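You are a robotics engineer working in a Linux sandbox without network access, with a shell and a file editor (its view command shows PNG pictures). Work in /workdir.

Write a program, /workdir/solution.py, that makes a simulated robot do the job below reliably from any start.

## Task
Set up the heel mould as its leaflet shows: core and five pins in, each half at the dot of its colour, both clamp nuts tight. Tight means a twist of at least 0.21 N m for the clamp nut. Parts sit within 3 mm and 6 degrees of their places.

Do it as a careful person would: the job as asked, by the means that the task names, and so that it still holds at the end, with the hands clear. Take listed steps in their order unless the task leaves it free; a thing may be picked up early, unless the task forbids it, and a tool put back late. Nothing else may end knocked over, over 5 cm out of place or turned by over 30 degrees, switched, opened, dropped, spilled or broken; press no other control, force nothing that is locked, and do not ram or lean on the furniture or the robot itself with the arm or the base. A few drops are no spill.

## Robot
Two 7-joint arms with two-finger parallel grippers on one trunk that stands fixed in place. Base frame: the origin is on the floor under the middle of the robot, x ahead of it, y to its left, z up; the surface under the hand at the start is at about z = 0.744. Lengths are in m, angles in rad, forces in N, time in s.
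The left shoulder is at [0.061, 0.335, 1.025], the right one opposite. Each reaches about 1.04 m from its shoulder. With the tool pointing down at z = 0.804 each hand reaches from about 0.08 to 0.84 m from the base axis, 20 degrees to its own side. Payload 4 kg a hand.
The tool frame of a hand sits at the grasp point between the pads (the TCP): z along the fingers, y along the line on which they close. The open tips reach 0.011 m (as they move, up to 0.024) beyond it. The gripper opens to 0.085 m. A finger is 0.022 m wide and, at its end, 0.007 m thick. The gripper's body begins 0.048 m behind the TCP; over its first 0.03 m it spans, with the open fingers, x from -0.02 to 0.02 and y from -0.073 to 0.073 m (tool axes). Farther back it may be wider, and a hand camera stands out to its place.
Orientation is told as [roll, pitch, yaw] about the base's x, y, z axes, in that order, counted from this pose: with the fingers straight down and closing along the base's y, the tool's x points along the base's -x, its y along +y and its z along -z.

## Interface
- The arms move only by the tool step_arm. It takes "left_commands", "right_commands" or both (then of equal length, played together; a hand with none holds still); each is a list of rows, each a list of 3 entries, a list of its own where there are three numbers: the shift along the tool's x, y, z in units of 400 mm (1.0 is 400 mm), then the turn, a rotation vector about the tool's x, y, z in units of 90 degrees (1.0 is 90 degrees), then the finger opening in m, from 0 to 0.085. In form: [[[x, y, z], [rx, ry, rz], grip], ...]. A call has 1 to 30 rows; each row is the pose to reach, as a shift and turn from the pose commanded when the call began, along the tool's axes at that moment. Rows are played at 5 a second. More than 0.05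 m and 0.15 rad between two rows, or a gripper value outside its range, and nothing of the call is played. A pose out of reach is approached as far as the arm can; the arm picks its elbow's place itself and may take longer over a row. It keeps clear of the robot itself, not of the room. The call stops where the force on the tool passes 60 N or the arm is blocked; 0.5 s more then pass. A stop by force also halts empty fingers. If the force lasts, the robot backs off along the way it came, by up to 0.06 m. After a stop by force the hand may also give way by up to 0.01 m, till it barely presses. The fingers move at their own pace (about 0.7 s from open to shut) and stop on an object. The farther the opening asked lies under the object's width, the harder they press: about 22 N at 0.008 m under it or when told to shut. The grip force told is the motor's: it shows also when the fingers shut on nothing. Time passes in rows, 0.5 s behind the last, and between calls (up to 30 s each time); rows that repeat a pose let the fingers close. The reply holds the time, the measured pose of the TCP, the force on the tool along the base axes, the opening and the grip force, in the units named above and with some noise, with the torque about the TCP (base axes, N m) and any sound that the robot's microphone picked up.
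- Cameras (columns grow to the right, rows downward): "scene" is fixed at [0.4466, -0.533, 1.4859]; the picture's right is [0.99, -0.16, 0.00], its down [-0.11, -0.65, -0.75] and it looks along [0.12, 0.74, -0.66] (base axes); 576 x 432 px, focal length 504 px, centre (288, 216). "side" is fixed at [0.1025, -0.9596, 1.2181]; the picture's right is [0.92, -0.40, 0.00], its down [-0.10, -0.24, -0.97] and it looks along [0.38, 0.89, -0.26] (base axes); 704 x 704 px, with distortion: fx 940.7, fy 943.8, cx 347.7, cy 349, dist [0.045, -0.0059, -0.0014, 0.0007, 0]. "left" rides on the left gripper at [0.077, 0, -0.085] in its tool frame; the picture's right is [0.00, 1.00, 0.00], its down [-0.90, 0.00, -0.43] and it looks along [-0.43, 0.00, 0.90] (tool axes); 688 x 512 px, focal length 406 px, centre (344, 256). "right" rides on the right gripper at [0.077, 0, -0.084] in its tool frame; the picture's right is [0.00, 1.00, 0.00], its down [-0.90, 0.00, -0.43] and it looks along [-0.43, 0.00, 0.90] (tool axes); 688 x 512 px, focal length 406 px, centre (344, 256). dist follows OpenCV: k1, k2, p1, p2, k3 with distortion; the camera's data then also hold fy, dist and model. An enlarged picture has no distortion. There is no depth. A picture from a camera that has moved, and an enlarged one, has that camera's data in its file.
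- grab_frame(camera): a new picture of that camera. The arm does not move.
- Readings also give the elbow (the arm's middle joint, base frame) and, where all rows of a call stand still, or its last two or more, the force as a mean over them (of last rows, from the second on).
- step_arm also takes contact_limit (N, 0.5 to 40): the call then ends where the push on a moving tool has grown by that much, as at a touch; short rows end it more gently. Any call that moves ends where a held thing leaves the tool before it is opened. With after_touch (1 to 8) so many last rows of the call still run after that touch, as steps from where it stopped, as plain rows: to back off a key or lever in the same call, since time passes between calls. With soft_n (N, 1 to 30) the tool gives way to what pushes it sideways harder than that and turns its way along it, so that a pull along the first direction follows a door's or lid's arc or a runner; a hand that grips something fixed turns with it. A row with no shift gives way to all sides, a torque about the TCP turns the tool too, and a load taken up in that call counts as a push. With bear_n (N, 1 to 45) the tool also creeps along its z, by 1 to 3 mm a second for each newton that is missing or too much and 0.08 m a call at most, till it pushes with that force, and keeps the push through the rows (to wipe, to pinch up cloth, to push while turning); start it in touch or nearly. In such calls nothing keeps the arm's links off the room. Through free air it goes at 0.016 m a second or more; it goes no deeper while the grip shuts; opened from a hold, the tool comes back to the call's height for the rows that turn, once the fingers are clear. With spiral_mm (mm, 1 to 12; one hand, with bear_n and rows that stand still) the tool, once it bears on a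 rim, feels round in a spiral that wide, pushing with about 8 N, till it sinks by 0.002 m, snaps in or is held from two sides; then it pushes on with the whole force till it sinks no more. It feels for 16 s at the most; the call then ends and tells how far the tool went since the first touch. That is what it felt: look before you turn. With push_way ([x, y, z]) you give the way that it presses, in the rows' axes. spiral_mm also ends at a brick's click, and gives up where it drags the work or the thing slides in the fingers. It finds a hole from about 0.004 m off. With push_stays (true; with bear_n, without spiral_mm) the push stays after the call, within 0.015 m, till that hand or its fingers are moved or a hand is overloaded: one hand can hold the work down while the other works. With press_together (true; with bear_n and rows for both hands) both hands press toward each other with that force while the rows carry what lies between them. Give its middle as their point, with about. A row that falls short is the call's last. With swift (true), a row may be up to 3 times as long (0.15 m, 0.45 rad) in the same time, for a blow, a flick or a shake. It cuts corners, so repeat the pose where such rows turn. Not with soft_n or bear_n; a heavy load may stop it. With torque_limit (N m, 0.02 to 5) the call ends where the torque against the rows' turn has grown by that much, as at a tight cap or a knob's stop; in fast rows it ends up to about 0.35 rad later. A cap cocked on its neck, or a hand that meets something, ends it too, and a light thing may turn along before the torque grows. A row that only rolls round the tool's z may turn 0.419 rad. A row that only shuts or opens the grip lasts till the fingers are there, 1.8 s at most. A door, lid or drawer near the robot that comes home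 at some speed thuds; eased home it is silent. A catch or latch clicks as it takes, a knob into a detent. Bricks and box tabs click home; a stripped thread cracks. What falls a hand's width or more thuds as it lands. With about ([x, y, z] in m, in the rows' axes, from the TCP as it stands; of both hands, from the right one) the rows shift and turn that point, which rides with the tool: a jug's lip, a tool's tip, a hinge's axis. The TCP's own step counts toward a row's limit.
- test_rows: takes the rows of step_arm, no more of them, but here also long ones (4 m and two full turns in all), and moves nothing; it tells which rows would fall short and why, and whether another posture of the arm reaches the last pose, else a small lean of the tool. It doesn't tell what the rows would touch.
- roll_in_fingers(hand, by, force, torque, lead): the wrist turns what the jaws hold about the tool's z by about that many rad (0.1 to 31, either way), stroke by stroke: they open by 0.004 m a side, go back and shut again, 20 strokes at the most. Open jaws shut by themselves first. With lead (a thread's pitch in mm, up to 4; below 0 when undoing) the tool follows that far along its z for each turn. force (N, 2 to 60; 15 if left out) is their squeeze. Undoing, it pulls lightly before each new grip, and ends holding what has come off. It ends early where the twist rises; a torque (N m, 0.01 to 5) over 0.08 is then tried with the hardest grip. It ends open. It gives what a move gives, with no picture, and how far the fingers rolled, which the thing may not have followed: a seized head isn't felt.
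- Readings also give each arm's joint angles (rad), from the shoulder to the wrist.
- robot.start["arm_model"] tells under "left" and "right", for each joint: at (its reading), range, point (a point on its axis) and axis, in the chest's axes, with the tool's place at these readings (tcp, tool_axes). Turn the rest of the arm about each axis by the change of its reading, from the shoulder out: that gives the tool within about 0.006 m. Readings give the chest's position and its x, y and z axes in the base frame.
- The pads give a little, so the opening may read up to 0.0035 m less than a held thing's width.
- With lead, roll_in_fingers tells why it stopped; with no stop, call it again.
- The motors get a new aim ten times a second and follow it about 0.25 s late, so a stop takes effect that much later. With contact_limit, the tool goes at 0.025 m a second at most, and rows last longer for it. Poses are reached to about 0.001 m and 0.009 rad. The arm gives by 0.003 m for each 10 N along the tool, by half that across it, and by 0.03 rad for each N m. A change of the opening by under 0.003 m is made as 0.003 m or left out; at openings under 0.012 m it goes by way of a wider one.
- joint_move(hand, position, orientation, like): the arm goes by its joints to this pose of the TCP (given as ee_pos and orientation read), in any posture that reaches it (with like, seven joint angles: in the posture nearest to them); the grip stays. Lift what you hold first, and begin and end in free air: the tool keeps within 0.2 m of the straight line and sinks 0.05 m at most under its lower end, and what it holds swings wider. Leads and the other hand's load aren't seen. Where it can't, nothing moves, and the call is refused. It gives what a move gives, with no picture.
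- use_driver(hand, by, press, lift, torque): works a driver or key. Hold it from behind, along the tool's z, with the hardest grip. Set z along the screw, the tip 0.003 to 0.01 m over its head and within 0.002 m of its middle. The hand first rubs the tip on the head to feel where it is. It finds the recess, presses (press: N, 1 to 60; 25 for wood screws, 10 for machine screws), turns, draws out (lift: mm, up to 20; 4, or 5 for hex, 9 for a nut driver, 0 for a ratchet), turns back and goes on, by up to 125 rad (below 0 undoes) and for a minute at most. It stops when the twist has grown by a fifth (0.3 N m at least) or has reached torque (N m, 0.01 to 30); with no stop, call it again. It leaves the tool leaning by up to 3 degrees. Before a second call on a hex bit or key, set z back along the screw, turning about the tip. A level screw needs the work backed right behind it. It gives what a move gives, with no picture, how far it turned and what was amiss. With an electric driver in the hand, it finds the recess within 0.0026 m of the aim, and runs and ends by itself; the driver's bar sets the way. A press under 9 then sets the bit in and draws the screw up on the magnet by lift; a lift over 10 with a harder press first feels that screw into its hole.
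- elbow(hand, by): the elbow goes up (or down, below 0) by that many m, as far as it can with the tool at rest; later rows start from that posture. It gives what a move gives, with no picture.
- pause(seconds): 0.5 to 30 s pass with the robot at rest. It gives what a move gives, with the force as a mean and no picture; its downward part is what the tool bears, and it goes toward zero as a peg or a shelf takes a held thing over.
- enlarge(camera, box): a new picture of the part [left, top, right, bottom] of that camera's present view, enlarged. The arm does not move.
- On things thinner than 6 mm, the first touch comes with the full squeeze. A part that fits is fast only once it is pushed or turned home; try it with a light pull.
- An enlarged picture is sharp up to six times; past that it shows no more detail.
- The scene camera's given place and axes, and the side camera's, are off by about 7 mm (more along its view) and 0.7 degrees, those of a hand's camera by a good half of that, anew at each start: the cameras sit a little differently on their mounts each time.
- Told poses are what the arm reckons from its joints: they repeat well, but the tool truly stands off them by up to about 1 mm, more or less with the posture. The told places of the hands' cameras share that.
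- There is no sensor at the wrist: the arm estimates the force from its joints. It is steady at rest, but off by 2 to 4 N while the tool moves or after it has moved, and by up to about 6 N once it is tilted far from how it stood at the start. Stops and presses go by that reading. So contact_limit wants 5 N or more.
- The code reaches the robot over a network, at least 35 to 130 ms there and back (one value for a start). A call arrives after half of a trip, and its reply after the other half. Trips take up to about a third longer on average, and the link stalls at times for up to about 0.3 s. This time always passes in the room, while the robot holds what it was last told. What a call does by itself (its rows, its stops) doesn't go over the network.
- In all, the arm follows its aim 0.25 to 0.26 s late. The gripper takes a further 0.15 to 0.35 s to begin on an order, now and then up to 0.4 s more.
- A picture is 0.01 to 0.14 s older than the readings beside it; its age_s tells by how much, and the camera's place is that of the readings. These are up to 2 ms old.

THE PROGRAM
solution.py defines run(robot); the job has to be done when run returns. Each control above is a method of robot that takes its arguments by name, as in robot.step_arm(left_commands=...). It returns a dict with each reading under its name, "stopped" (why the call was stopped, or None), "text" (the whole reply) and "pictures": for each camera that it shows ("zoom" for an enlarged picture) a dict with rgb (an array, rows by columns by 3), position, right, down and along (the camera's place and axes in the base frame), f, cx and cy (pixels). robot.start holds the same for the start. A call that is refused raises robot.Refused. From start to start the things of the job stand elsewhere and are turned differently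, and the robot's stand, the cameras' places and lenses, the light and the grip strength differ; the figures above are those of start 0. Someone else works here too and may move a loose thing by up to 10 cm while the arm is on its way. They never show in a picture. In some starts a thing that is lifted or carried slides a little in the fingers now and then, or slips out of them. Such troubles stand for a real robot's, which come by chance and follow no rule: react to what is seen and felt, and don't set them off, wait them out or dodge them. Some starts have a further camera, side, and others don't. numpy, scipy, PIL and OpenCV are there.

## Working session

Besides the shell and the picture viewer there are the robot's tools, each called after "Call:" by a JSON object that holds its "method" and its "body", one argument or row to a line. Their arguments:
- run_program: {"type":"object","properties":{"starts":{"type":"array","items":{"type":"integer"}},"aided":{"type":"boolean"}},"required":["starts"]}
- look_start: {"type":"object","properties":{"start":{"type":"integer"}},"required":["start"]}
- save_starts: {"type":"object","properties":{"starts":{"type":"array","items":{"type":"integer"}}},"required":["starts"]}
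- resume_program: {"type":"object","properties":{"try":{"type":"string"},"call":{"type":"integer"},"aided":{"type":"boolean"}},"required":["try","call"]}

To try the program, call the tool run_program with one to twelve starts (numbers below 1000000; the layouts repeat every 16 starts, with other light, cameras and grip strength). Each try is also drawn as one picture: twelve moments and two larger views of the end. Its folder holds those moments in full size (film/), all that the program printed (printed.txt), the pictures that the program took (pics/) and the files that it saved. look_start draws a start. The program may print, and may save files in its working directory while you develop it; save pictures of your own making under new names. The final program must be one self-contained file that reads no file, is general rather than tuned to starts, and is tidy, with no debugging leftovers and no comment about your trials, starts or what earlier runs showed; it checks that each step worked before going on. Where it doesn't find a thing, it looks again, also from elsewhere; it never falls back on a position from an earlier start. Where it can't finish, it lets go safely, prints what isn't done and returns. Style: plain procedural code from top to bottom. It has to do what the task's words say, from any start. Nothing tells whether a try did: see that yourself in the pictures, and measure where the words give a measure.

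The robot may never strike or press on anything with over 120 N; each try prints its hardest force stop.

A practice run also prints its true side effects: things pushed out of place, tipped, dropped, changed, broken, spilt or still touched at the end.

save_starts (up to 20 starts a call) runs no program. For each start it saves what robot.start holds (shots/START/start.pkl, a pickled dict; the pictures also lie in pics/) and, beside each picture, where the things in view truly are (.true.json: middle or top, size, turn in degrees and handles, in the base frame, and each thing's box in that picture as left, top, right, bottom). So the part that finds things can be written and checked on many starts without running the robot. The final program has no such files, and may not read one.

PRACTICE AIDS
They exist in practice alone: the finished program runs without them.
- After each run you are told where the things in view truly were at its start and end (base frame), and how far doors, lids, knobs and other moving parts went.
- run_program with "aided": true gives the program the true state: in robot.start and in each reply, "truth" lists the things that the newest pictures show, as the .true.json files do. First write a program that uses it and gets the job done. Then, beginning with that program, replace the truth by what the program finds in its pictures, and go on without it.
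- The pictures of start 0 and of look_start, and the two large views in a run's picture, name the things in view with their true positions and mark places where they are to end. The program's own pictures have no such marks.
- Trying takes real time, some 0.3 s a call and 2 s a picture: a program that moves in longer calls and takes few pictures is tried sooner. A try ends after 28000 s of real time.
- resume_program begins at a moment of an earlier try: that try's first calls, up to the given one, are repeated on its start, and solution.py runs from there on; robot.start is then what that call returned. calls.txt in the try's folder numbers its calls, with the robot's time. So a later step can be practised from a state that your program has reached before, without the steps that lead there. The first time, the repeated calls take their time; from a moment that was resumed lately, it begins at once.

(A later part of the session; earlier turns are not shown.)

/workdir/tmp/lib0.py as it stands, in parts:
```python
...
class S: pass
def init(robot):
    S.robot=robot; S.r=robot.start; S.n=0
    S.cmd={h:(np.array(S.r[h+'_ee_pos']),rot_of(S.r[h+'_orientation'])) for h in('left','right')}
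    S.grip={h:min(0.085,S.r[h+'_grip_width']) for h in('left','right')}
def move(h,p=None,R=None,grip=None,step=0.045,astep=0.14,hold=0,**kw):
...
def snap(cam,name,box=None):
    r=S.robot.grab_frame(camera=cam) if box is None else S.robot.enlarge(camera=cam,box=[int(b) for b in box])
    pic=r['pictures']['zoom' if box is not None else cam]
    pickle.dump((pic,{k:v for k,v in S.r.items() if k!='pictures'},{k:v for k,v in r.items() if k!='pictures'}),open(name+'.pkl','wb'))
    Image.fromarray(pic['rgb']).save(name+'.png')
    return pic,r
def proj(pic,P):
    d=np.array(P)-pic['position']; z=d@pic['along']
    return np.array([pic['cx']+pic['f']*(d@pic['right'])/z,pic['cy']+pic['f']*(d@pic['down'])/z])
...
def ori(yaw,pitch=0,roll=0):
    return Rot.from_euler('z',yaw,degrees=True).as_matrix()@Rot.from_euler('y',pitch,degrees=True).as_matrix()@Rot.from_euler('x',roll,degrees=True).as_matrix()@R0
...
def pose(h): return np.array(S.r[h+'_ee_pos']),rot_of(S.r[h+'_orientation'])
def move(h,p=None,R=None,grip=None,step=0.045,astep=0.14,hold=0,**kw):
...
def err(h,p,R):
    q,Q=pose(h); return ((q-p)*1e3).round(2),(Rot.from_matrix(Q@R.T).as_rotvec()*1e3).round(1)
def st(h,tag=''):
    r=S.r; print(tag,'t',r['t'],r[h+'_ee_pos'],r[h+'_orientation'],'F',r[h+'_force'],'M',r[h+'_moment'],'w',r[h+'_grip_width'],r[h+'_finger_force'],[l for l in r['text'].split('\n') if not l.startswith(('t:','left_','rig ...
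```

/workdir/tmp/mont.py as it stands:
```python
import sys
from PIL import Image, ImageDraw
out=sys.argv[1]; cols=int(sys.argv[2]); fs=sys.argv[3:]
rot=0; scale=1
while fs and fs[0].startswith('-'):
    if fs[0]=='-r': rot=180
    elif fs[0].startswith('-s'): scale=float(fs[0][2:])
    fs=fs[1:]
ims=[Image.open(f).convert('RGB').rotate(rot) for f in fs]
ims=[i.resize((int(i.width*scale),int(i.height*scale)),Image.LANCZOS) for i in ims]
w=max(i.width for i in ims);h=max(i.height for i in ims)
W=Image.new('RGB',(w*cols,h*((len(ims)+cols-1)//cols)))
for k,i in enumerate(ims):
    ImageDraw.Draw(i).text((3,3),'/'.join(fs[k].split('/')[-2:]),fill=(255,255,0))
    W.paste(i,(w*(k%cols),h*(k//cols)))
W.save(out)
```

View /workdir/tmp/a.png

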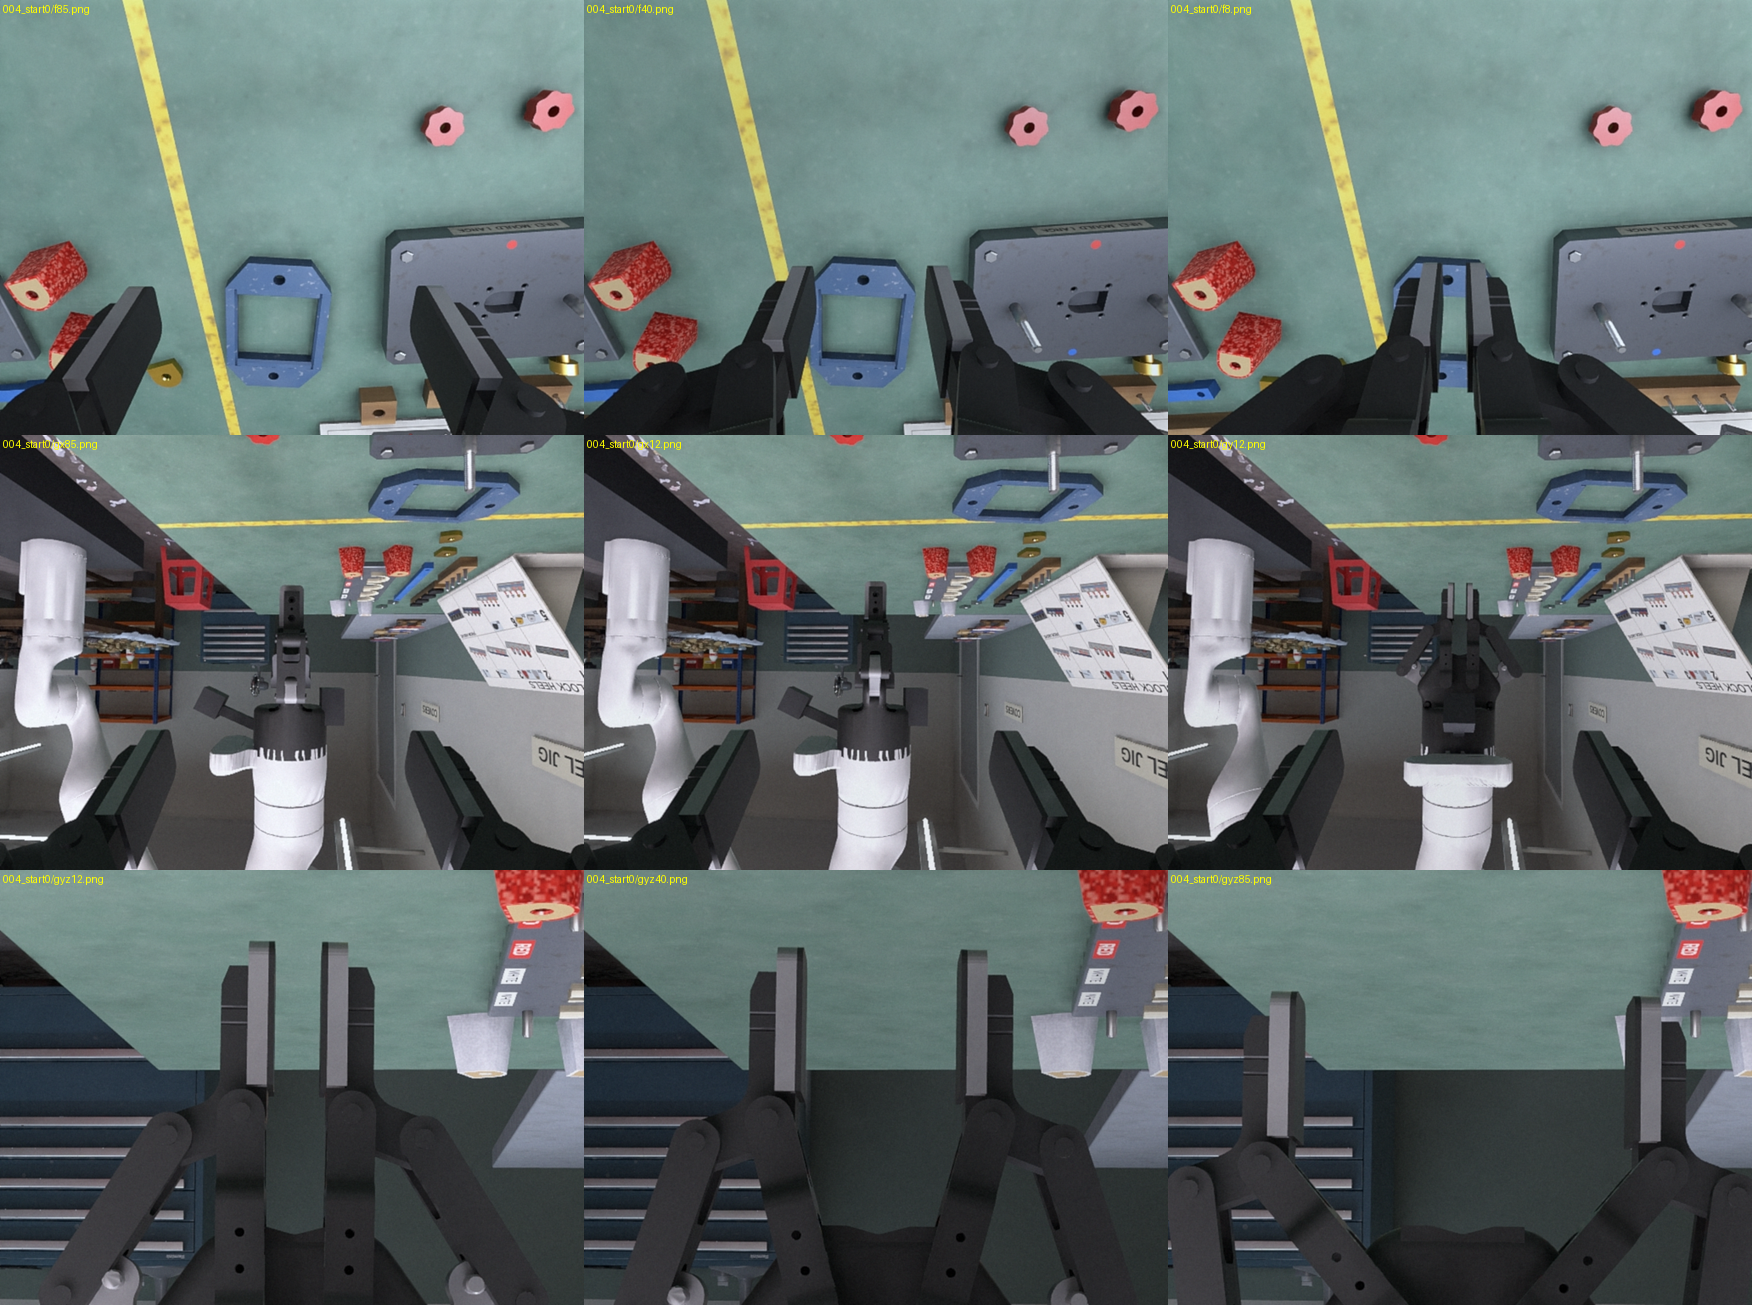

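```bash
cd /workdir
cat >> tmp/lib0.py <<'E'
def tip(w): return -0.033+np.sqrt(0.057**2-(w/2-0.006)**2)
def rel(h,d,n=1,hold=0,grip=None,**kw):
    if grip is not None: S.grip[h]=grip
    p0,Ra=pose(h); rows=[[(Ra.T@np.array(d,float)*i/n/0.4).tolist(),[0,0,0],S.grip[h]] for i in range(1,n+1)]
    S.r=S.robot.step_arm(**{h+'_commands':rows+rows[-1:]*hold},**kw); return S.r
BY=-1.487
def B(x,y,z): return np.array([0.6374,0.1004,0.7667])+Rot.from_euler('z',BY).apply([x,y,z])*1e-3
def side(name,P,size=0.12):
    pic=S.robot.start['pictures']['side'] if 'side' in S.robot.start['pictures'] else dict(position=np.array([0.1025,-0.9596,1.2181]),right=np.array([0.9177,-0.3972,0]),down=np.array([-0.1028,-0.2376,-0.9659]),along=np.array([0.3837,0.8864,-0.2589]),f=940.7,cx=347.7,cy=349)
    c=proj(pic,P); s=size/2*pic['f']/np.linalg.norm(P-pic['position']); snap('side',name,[c[0]-s,c[1]-s,c[0]+s,c[1]+s])
E
cat tmp/lib0.py > solution.py; cat >> solution.py <<'E'
def run(robot):
    init(robot)
    move('right',[0.40,-0.40,1.05],ori(-20))
    h='left'; p=np.array([0.6,0.12,0.90]); R=ori(-90)
    move(h,p,R); print(*err(h,p,R))
    for k in range(3): rel(h,[0,0,0]); print('hold',*err(h,p,R))
    for k in range(2): S.r=robot.pause(seconds=1.5); print('pause',*err(h,p,R))
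    for d in [0.0003]*4+[-0.0003]*4:
        rel(h,[d,0,0]); p=p+[d,0,0]; print('x',d,*err(h,p,R))
    for k in range(6):
        rel(h,[0,0,-0.004]); p=p+[0,0,-0.004]; print('z',*err(h,p,R),S.r['left_force'])
    for k in range(4):
        rel(h,[0,0,-0.004],4); p=p+[0,0,-0.004]; print('zslow',*err(h,p,R),S.r['left_force'])
    for k in range(5):
        rel(h,(p-pose(h)[0])*0.6); print('corr',*err(h,p,R),S.r['left_force'])
    # core
    cy=np.degrees(2.648); c=np.array([0.4929,0.1774,0.7705])
    g=c+[0,0,tip(0.025)-0.011]; R=ori(cy-360)
    move(h,g+[0,0,0.06],R,grip=0.045); move(h,g,R,step=0.01); rel(h,[0,0,0],grip=0,hold=3); st(h,'core')
    rel(h,[0,0,0.08],4,hold=2); st(h); snap(h,'core_held')
    R=ori(np.degrees(BY)); t=B(-3.55,0,3)+[0,0,tip(0.025)]
    move(h,t+[0,0,0.08],R); move(h,t+[0,0,0.016],R,step=0.01); print(*err(h,t+[0,0,0.016],R)); snap(h,'core_over')
    rel(h,[0,0,-0.020],10,contact_limit=8); st(h,'down'); print(*err(h,t,R))
    rel(h,[0,0,0],grip=0.035,hold=2); rel(h,[0,0,0.08],4); snap(h,'core_in')
    # pin
    pin=np.array([0.7747,0.2024,0.7793]); R=ori(-35,-6); off=R@[0.0,0,tip(0.004)-0.009]
    move(h,pin-off+[0,0,0.08],R,grip=0.016); move(h,pin-off+[0,0,0.02],R,step=0.015);snap(h,'pin_before'); move(h,pin-off,R,step=0.005); print(*err(h,pin-off,R),S.r['left_joint angles']); rel(h,[0,0,0],grip=0,hold=3); st(h,'pin')
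    rel(h,[0,0,0.004],2,hold=2); st(h)
    rel(h,[0,0,0.08],8,hold=2); st(h); snap(h,'pin_held',(264,230,424,350)); side('s_pin',pose(h)[0]-[0,0,0.02],0.08)
    t=B(11.5,16.3,30)-off
    move(h,t+[0,0,0.07],R); move(h,t+[0,0,0.003],R,step=0.01); print(*err(h,t+[0,0,0.003],R));snap(h,'pin_over',(264,230,424,350))
    rel(h,[0,0,-0.009],6,contact_limit=6); st(h,'down'); print(*err(h,t,R))
    rel(h,[0,0,0],grip=0.012,hold=2); rel(h,[0,0,0.04],4); snap(h,'pin_in',(244,150,444,300)); side('s_pinin',B(0,0,10),0.08)
    R=ori(-60); move(h,B(11.5,16.3,30)+[0,0,0.024],R,grip=0,step=0.01,hold=3); rel(h,[0,0,-0.016],10,contact_limit=12); st(h,'press'); print(pose(h)[0][2]-0.024-0.7667)
    rel(h,[0,0,0.04],4); side('s_pinin2',B(0,0,10),0.08)
    move(h,B(0,-45,10)+[0,0,0.07],R);move(h,B(0,-45,10)+[0,0,0.024],R,step=0.01); rel(h,[0,0,-0.016],16,contact_limit=6); st(h,'touch base'); print(pose(h)[0][2]-0.024-0.7667)
    rel(h,[0,0,0.12],4); move(h,[0.45,0.4,0.98],ori(-40))
    # frame
    h='right'; fy=-0.0624; c=np.array([0.683,-0.115,0.7445])+Rot.from_euler('z',fy).apply([0,-0.046,0.0015+0.024]); R=ori(np.degrees(fy))
    move(h,c+[0,0,0.08],R,grip=0.035); move(h,c,R,step=0.01); print(*err(h,c,R)); rel(h,[0,0,0],grip=0,hold=3); st(h,'frame')
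    rel(h,[0,0,0.05],10,hold=3); st(h); snap(h,'frame_held'); side('s_frame',pose(h)[0]+[0,0.046,-0.02],0.2)
    move(h,None,ori(-70)); side('s_frame2',pose(h)[0]+[0.04,0,-0.02],0.2); snap(h,'frame_held2');st(h)
E
```

```text
(no output)
```

Call:
{"method": "run_program", "body": {
  "starts": [0],
  "aided": true
}}

```text
start 0: the program ran to its end; ended at 110 s after 77 calls; force stops 0; side effects: hm chase is still touched; picture: runs/005_start0/film.png
truly, at the start (base frame, m): pocket core middle [0.493, 0.177, 0.758], turned 151.0 degrees; core pin middle [0.775, 0.202, 0.764], turned -87.0 degrees; core pin middle [0.776, 0.171, 0.764], turned -87.0 degrees; core pin middle [0.778, 0.139, 0.764], turned -87.0 degrees; core pin middle [0.78, 0.107, 0.764], turned -87.0 degrees; core pin middle [0.781, 0.075, 0.764], turned -87.0 degrees; chase frame middle [0.683, -0.115, 0.751], turned -4.0 degrees; red dot mould half middle [0.517, 0.416, 0.757], turned -39.0 degrees; blue dot mould half middle [0.615, 0.282, 0.757], turned -158.0 degrees; top plate middle [0.744, 0.474, 0.751], turned 57.0 degrees; sprue bush middle [0.725, 0.198, 0.755], turned 99.0 degrees; clamp nut middle [0.462, 0.098, 0.753], turned 144.0 degrees; clamp nut middle [0.474, 0.019, 0.753], turned 29.0 degrees; red block heel middle [0.612, -0.324, 0.767], turned -73.0 degrees
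truly, at the end (base frame, m): pocket core middle [0.638, 0.104, 0.768], turned -85.0 degrees; core pin middle [0.655, 0.09, 0.77], turned -78.0 degrees; core pin middle [0.776, 0.171, 0.764], turned -87.0 degrees; core pin middle [0.778, 0.139, 0.764], turned -87.0 degrees; core pin middle [0.78, 0.107, 0.764], turned -87.0 degrees; core pin middle [0.781, 0.075, 0.764], turned -87.0 degrees; chase frame middle [0.724, -0.145, 0.8], turned -70.0 degrees; red dot mould half middle [0.517, 0.416, 0.757], turned -39.0 degrees; blue dot mould half middle [0.615, 0.282, 0.757], turned -158.0 degrees; top plate middle [0.744, 0.474, 0.751], turned 57.0 degrees; sprue bush middle [0.725, 0.198, 0.755], turned 99.0 degrees; clamp nut middle [0.462, 0.098, 0.753], turned 144.0 degrees; clamp nut middle [0.474, 0.019, 0.753], turned 29.0 degrees; gold trim plate middle [0.756, -0.241, 0.748], turned -70.0 degrees; red block heel middle [0.697, -0.316, 0.767], turned -105.0 degrees; red block heel middle [0.612, -0.324, 0.767], turned -73.0 degrees
.6]
zslow [-0.3  0.  -0.4] [-0.  -4.  -2.2] [0.9, 1.4, -0.9]
zslow [-0.1  0.1  0.2] [-0.  -4.  -2.2] [-1.0, 1.2, -1.0]
zslow [-1.   0.2  0.3] [-0.  -4.  -2.2] [0.1, 0.6, -0.4]
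corr [ 0.3 -0.1 -0.2] [-0.  -4.  -2.2] [0.3, 0.8, -1.0]
corr [ 0.3 -0.1 -0.3] [-0.  -4.  -2.2] [0.2, 0.9, -0.9]
corr [ 0.3 -0.1 -0.2] [-0.  -4.  -2.2] [0.1, 0.8, -0.8]
corr [-0.7  0.  -0.2] [-0.  -4.  -2.2] [-0.8, 1.2, -0.9]
corr [ 0.3 -0.1  0. ] [-0.  -4.  -2.2] [-1.2, 1.7, -1.4]
core t 40.4 [0.4932, 0.1772, 0.7821] [0.004, -0.002, 2.651] F [1.7, 1.7, 0.6] M [-0.19, 0.41, -0.23] w 0.0256 21.4 []
 t 42.2 [0.4925, 0.1771, 0.8623] [0.004, -0.002, 2.651] F [0.0, 0.4, -3.1] M [-0.06, 0.11, -0.24] w 0.0256 22.2 []
[-0.3  -0.04 -1.33] [4.  0.3 3. ]
down t 51.4 [0.6377, 0.1038, 0.7921] [0.002, 0.004, -1.484] F [-2.8, 0.9, 3.8] M [0.11, 0.03, -0.1] w 0.0256 22.5 []
[ 0.6  -0.14 -1.23] [ 4.2 -1.7  3. ]
[-0.33  0.51 -0.88] [ 5.1 -1.4 -1.6] [0.236, 1.192, 0.295, 0.646, -0.335, 1.237, -2.569]
pin t 62.7 [0.7732, 0.2039, 0.7945] [0.005, -0.105, -0.613] F [0.2, 1.1, -1.1] M [-0.23, 0.27, -0.16] w 0.004 18.1 []
 t 64.1 [0.7733, 0.2041, 0.7984] [0.005, -0.103, -0.613] F [0.9, 1.6, -1.9] M [-0.33, 0.26, -0.21] w 0.004 18.4 []
 t 66.7 [0.7732, 0.2041, 0.8777] [0.005, -0.103, -0.613] F [-0.1, 1.5, -0.2] M [-0.27, 0.13, -0.22] w 0.004 18.7 []
[-0.03 -1.2   0.02] [-8.1  4.1 -1.1]
down t 73.4 [0.6536, 0.0911, 0.8089] [-0.009, -0.106, -0.611] F [0.1, 0.7, -1.4] M [-0.1, 0.14, -0.28] w 0.004 18.6 ["stopped in row 6 (left hand): the force on the tool changed by as much as was asked; the commanded pose now lies on the row's line, as far along as the tool got"]
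[ 0.27 -0.1  -2.58] [-8.1  4.1 -1.1]
press t 81.7 [0.6553, 0.0903, 0.8081] [0.005, -0.002, -1.044] F [1.1, 1.0, 2.3] M [-0.25, 0.43, -0.11] w 0.0 12.2 []
0.01739999999999997
touch base t 89.9 [0.5931, 0.0968, 0.7903] [-0.004, 0.0, -1.047] F [-1.0, 1.1, 0.8] M [-0.11, 0.18, 0.02] w 0.0 17.6 ["stopped in row 15 (left hand): the force on the tool changed by as much as was asked; the commanded pose now lies on the row's line, as far along as the tool got"]
-0.00040000000000006697
[ 0.17  0.71 -1.2 ] [ 4.1  1.7 -0.6]
frame t 103.0 [0.6804, -0.1604, 0.7688] [0.004, 0.0, -0.063] F [0.8, -1.0, 1.7] M [0.11, 0.03, -0.06] w 0.0112 22.1 []
 t 106.2 [0.6801, -0.1598, 0.8183] [0.0, 0.002, -0.063] F [-0.2, -1.0, -1.3] M [0.0, 0.04, 0.07] w 0.0112 20.9 []
 t 109.4 [0.6796, -0.1595, 0.8187] [0.004, 0.0, -1.215] F [0.1, -1.8, -1.2] M [0.26, 0.23, 0.03] w 0.0112 22.1 []
```

```bash
cd /workdir; R=runs/005_start0; head -21 $R/printed.txt; python3 tmp/mont.py tmp/a.png 4 -s0.65 $R/{core_held,core_over,pin_before,pin_held,pin_over,pin_in,frame_held,frame_held2,s_pin,s_pinin,s_pinin2,s_frame2}.png
```

```text
[-0.3 -0.6  0. ] [ 3.  -2.  -5.2]
hold [-0.3 -0.1 -0.1] [-0.  -4.  -2.2]
hold [-0.3 -0.1  0. ] [-0.  -4.  -2.2]
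hold [-0.3 -0.1 -0.1] [-0.  -4.  -2.2]
pause [-0.3 -0.1 -0.1] [-0.  -4.  -2.2]
pause [-0.3 -0.1 -0.1] [-0.  -4.  -2.2]
x 0.0003 [-0.6 -0.1 -0.1] [-0.  -4.  -2.2]
x 0.0003 [-0.9 -0.1 -0.1] [-0.  -4.  -2.2]
x 0.0003 [ 0.  -0.6  0. ] [-0.  -4.  -2.2]
x 0.0003 [-0.4 -0.6  0. ] [-0.  -4.  -2.2]
x -0.0003 [-0.1 -0.6  0.1] [-0.  -4.  -2.2]
x -0.0003 [ 0.2 -0.6  0. ] [-0.  -4.  -2.2]
x -0.0003 [-0.7 -0.5  0.1] [-0.  -4.  -2.2]
x -0.0003 [-0.3 -0.4  0. ] [-0.  -4.  -2.2]
z [ 0.3 -0.3 -0.2] [-0.  -4.  -2.2] [0.5, 0.2, 0.0]
z [-0.9  0.  -0.2] [-0.  -4.  -2.2] [2.3, 0.1, 0.2]
z [-0.3 -0.1 -0.1] [-0.  -4.  -2.2] [1.0, -0.3, -0.2]
z [-0.5 -0.2 -0.4] [-0.  -4.  -2.2] [-0.2, 0.0, -0.8]
z [-0.4  0.   0.1] [-0.  -4.  -2.2] [-0.5, -0.4, -0.4]
z [-0.8 -0.1 -0.2] [-0.  -4.  -2.2] [-0.3, 0.2, -0.8]
zslow [-0.1 -0.1  0.4] [-0.  -4.  -2.2] [-0.4, 0.7, -0.6]
```

View /workdir/tmp/a.png

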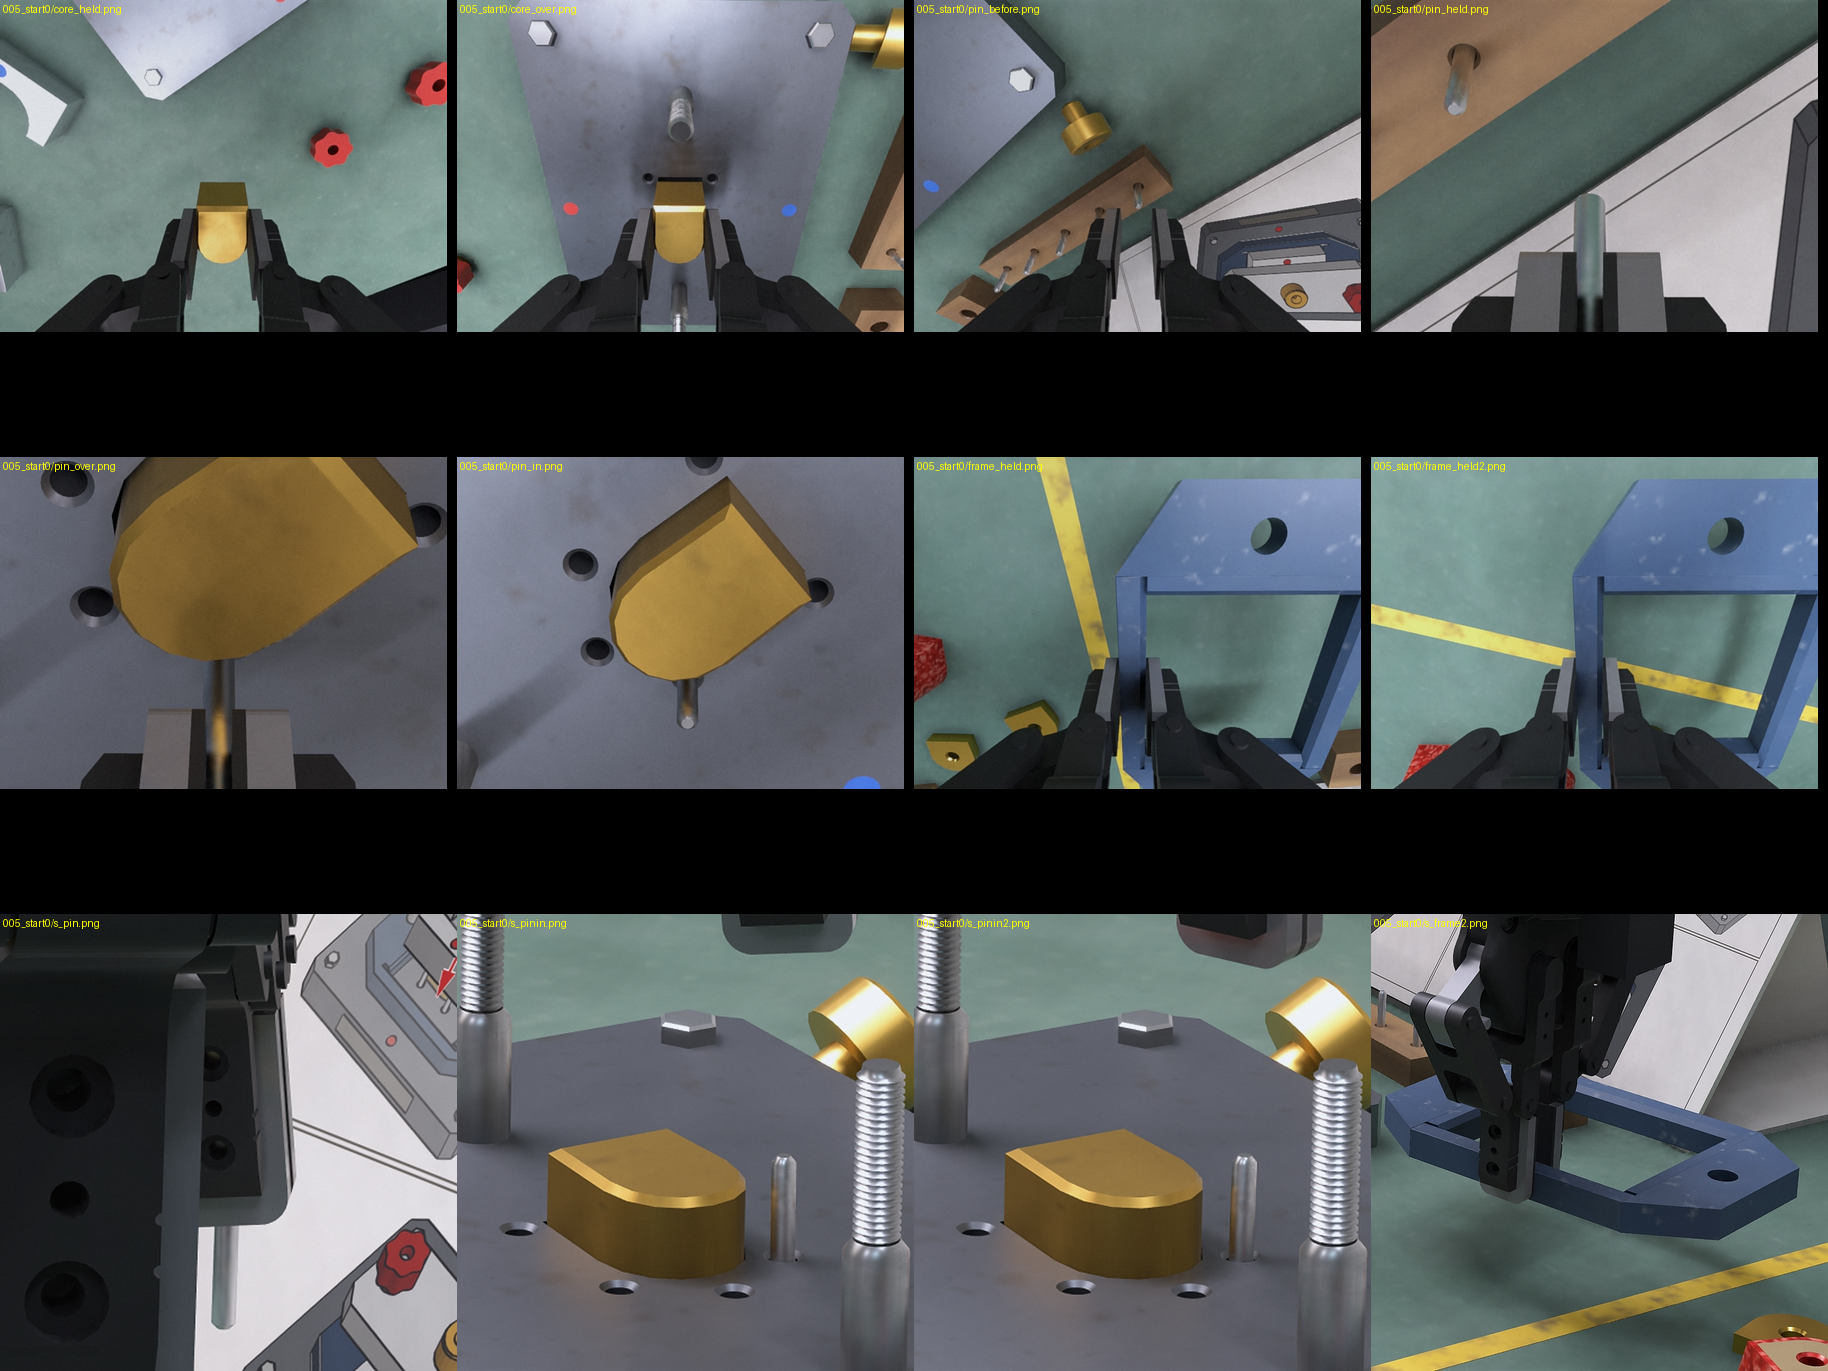

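Call:
{"method": "save_starts", "body": {
  "starts": [16,17,18,19,20,21,22,23,24,25,26,27,28,29,30,31]
}}

```text
shots/16: start.pkl, pics/000_scene.true.json, pics/000_right.true.json, pics/000_left.true.json, pics/000_side.true.json
shots/17: start.pkl, pics/000_scene.true.json, pics/000_right.true.json, pics/000_left.true.json, pics/000_side.true.json
shots/18: start.pkl, pics/000_scene.true.json, pics/000_right.true.json, pics/000_left.true.json, pics/000_side.true.json
shots/19: start.pkl, pics/000_scene.true.json, pics/000_right.true.json, pics/000_left.true.json, pics/000_side.true.json
shots/20: start.pkl, pics/000_scene.true.json, pics/000_right.true.json, pics/000_left.true.json, pics/000_side.true.json
shots/21: start.pkl, pics/000_scene.true.json, pics/000_right.true.json, pics/000_left.true.json, pics/000_side.true.json
shots/22: start.pkl, pics/000_scene.true.json, pics/000_right.true.json, pics/000_left.true.json, pics/000_side.true.json
shots/23: start.pkl, pics/000_scene.true.json, pics/000_right.true.json, pics/000_left.true.json, pics/000_side.true.json
shots/24: start.pkl, pics/000_scene.true.json, pics/000_right.true.json, pics/000_left.true.json, pics/000_side.true.json
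shots/25: start.pkl, pics/000_scene.true.json, pics/000_right.true.json, pics/000_left.true.json, pics/000_side.true.json
shots/26: start.pkl, pics/000_scene.true.json, pics/000_right.true.json, pics/000_left.true.json, pics/000_side.true.json
shots/27: start.pkl, pics/000_scene.true.json, pics/000_right.true.json, pics/000_left.true.json, pics/000_side.true.json
shots/28: start.pkl, pics/000_scene.true.json, pics/000_right.true.json, pics/000_left.true.json, pics/000_side.true.json
shots/29: start.pkl, pics/000_scene.true.json, pics/000_right.true.json, pics/000_left.true.json, pics/000_side.true.json
shots/30: start.pkl, pics/000_scene.true.json, pics/000_right.true.json, pics/000_left.true.json, pics/000_side.true.json
shots/31: start.pkl, pics/000_scene.true.json, pics/000_right.true.json, pics/000_left.true.json, pics/000_side.true.json
```

```bash
cd /workdir
python3 tmp/mont.py tmp/a.png 4 -s0.68 $(for s in 16 17 18 19 20 21 22 23 24 25 26 27 28 29 30 31; do if [ $((s%2)) = 0 ]; then echo shots/$s/pics/000_right.png; else echo shots/$s/pics/000_left.png; fi; done)
```

```text
(no output)
```

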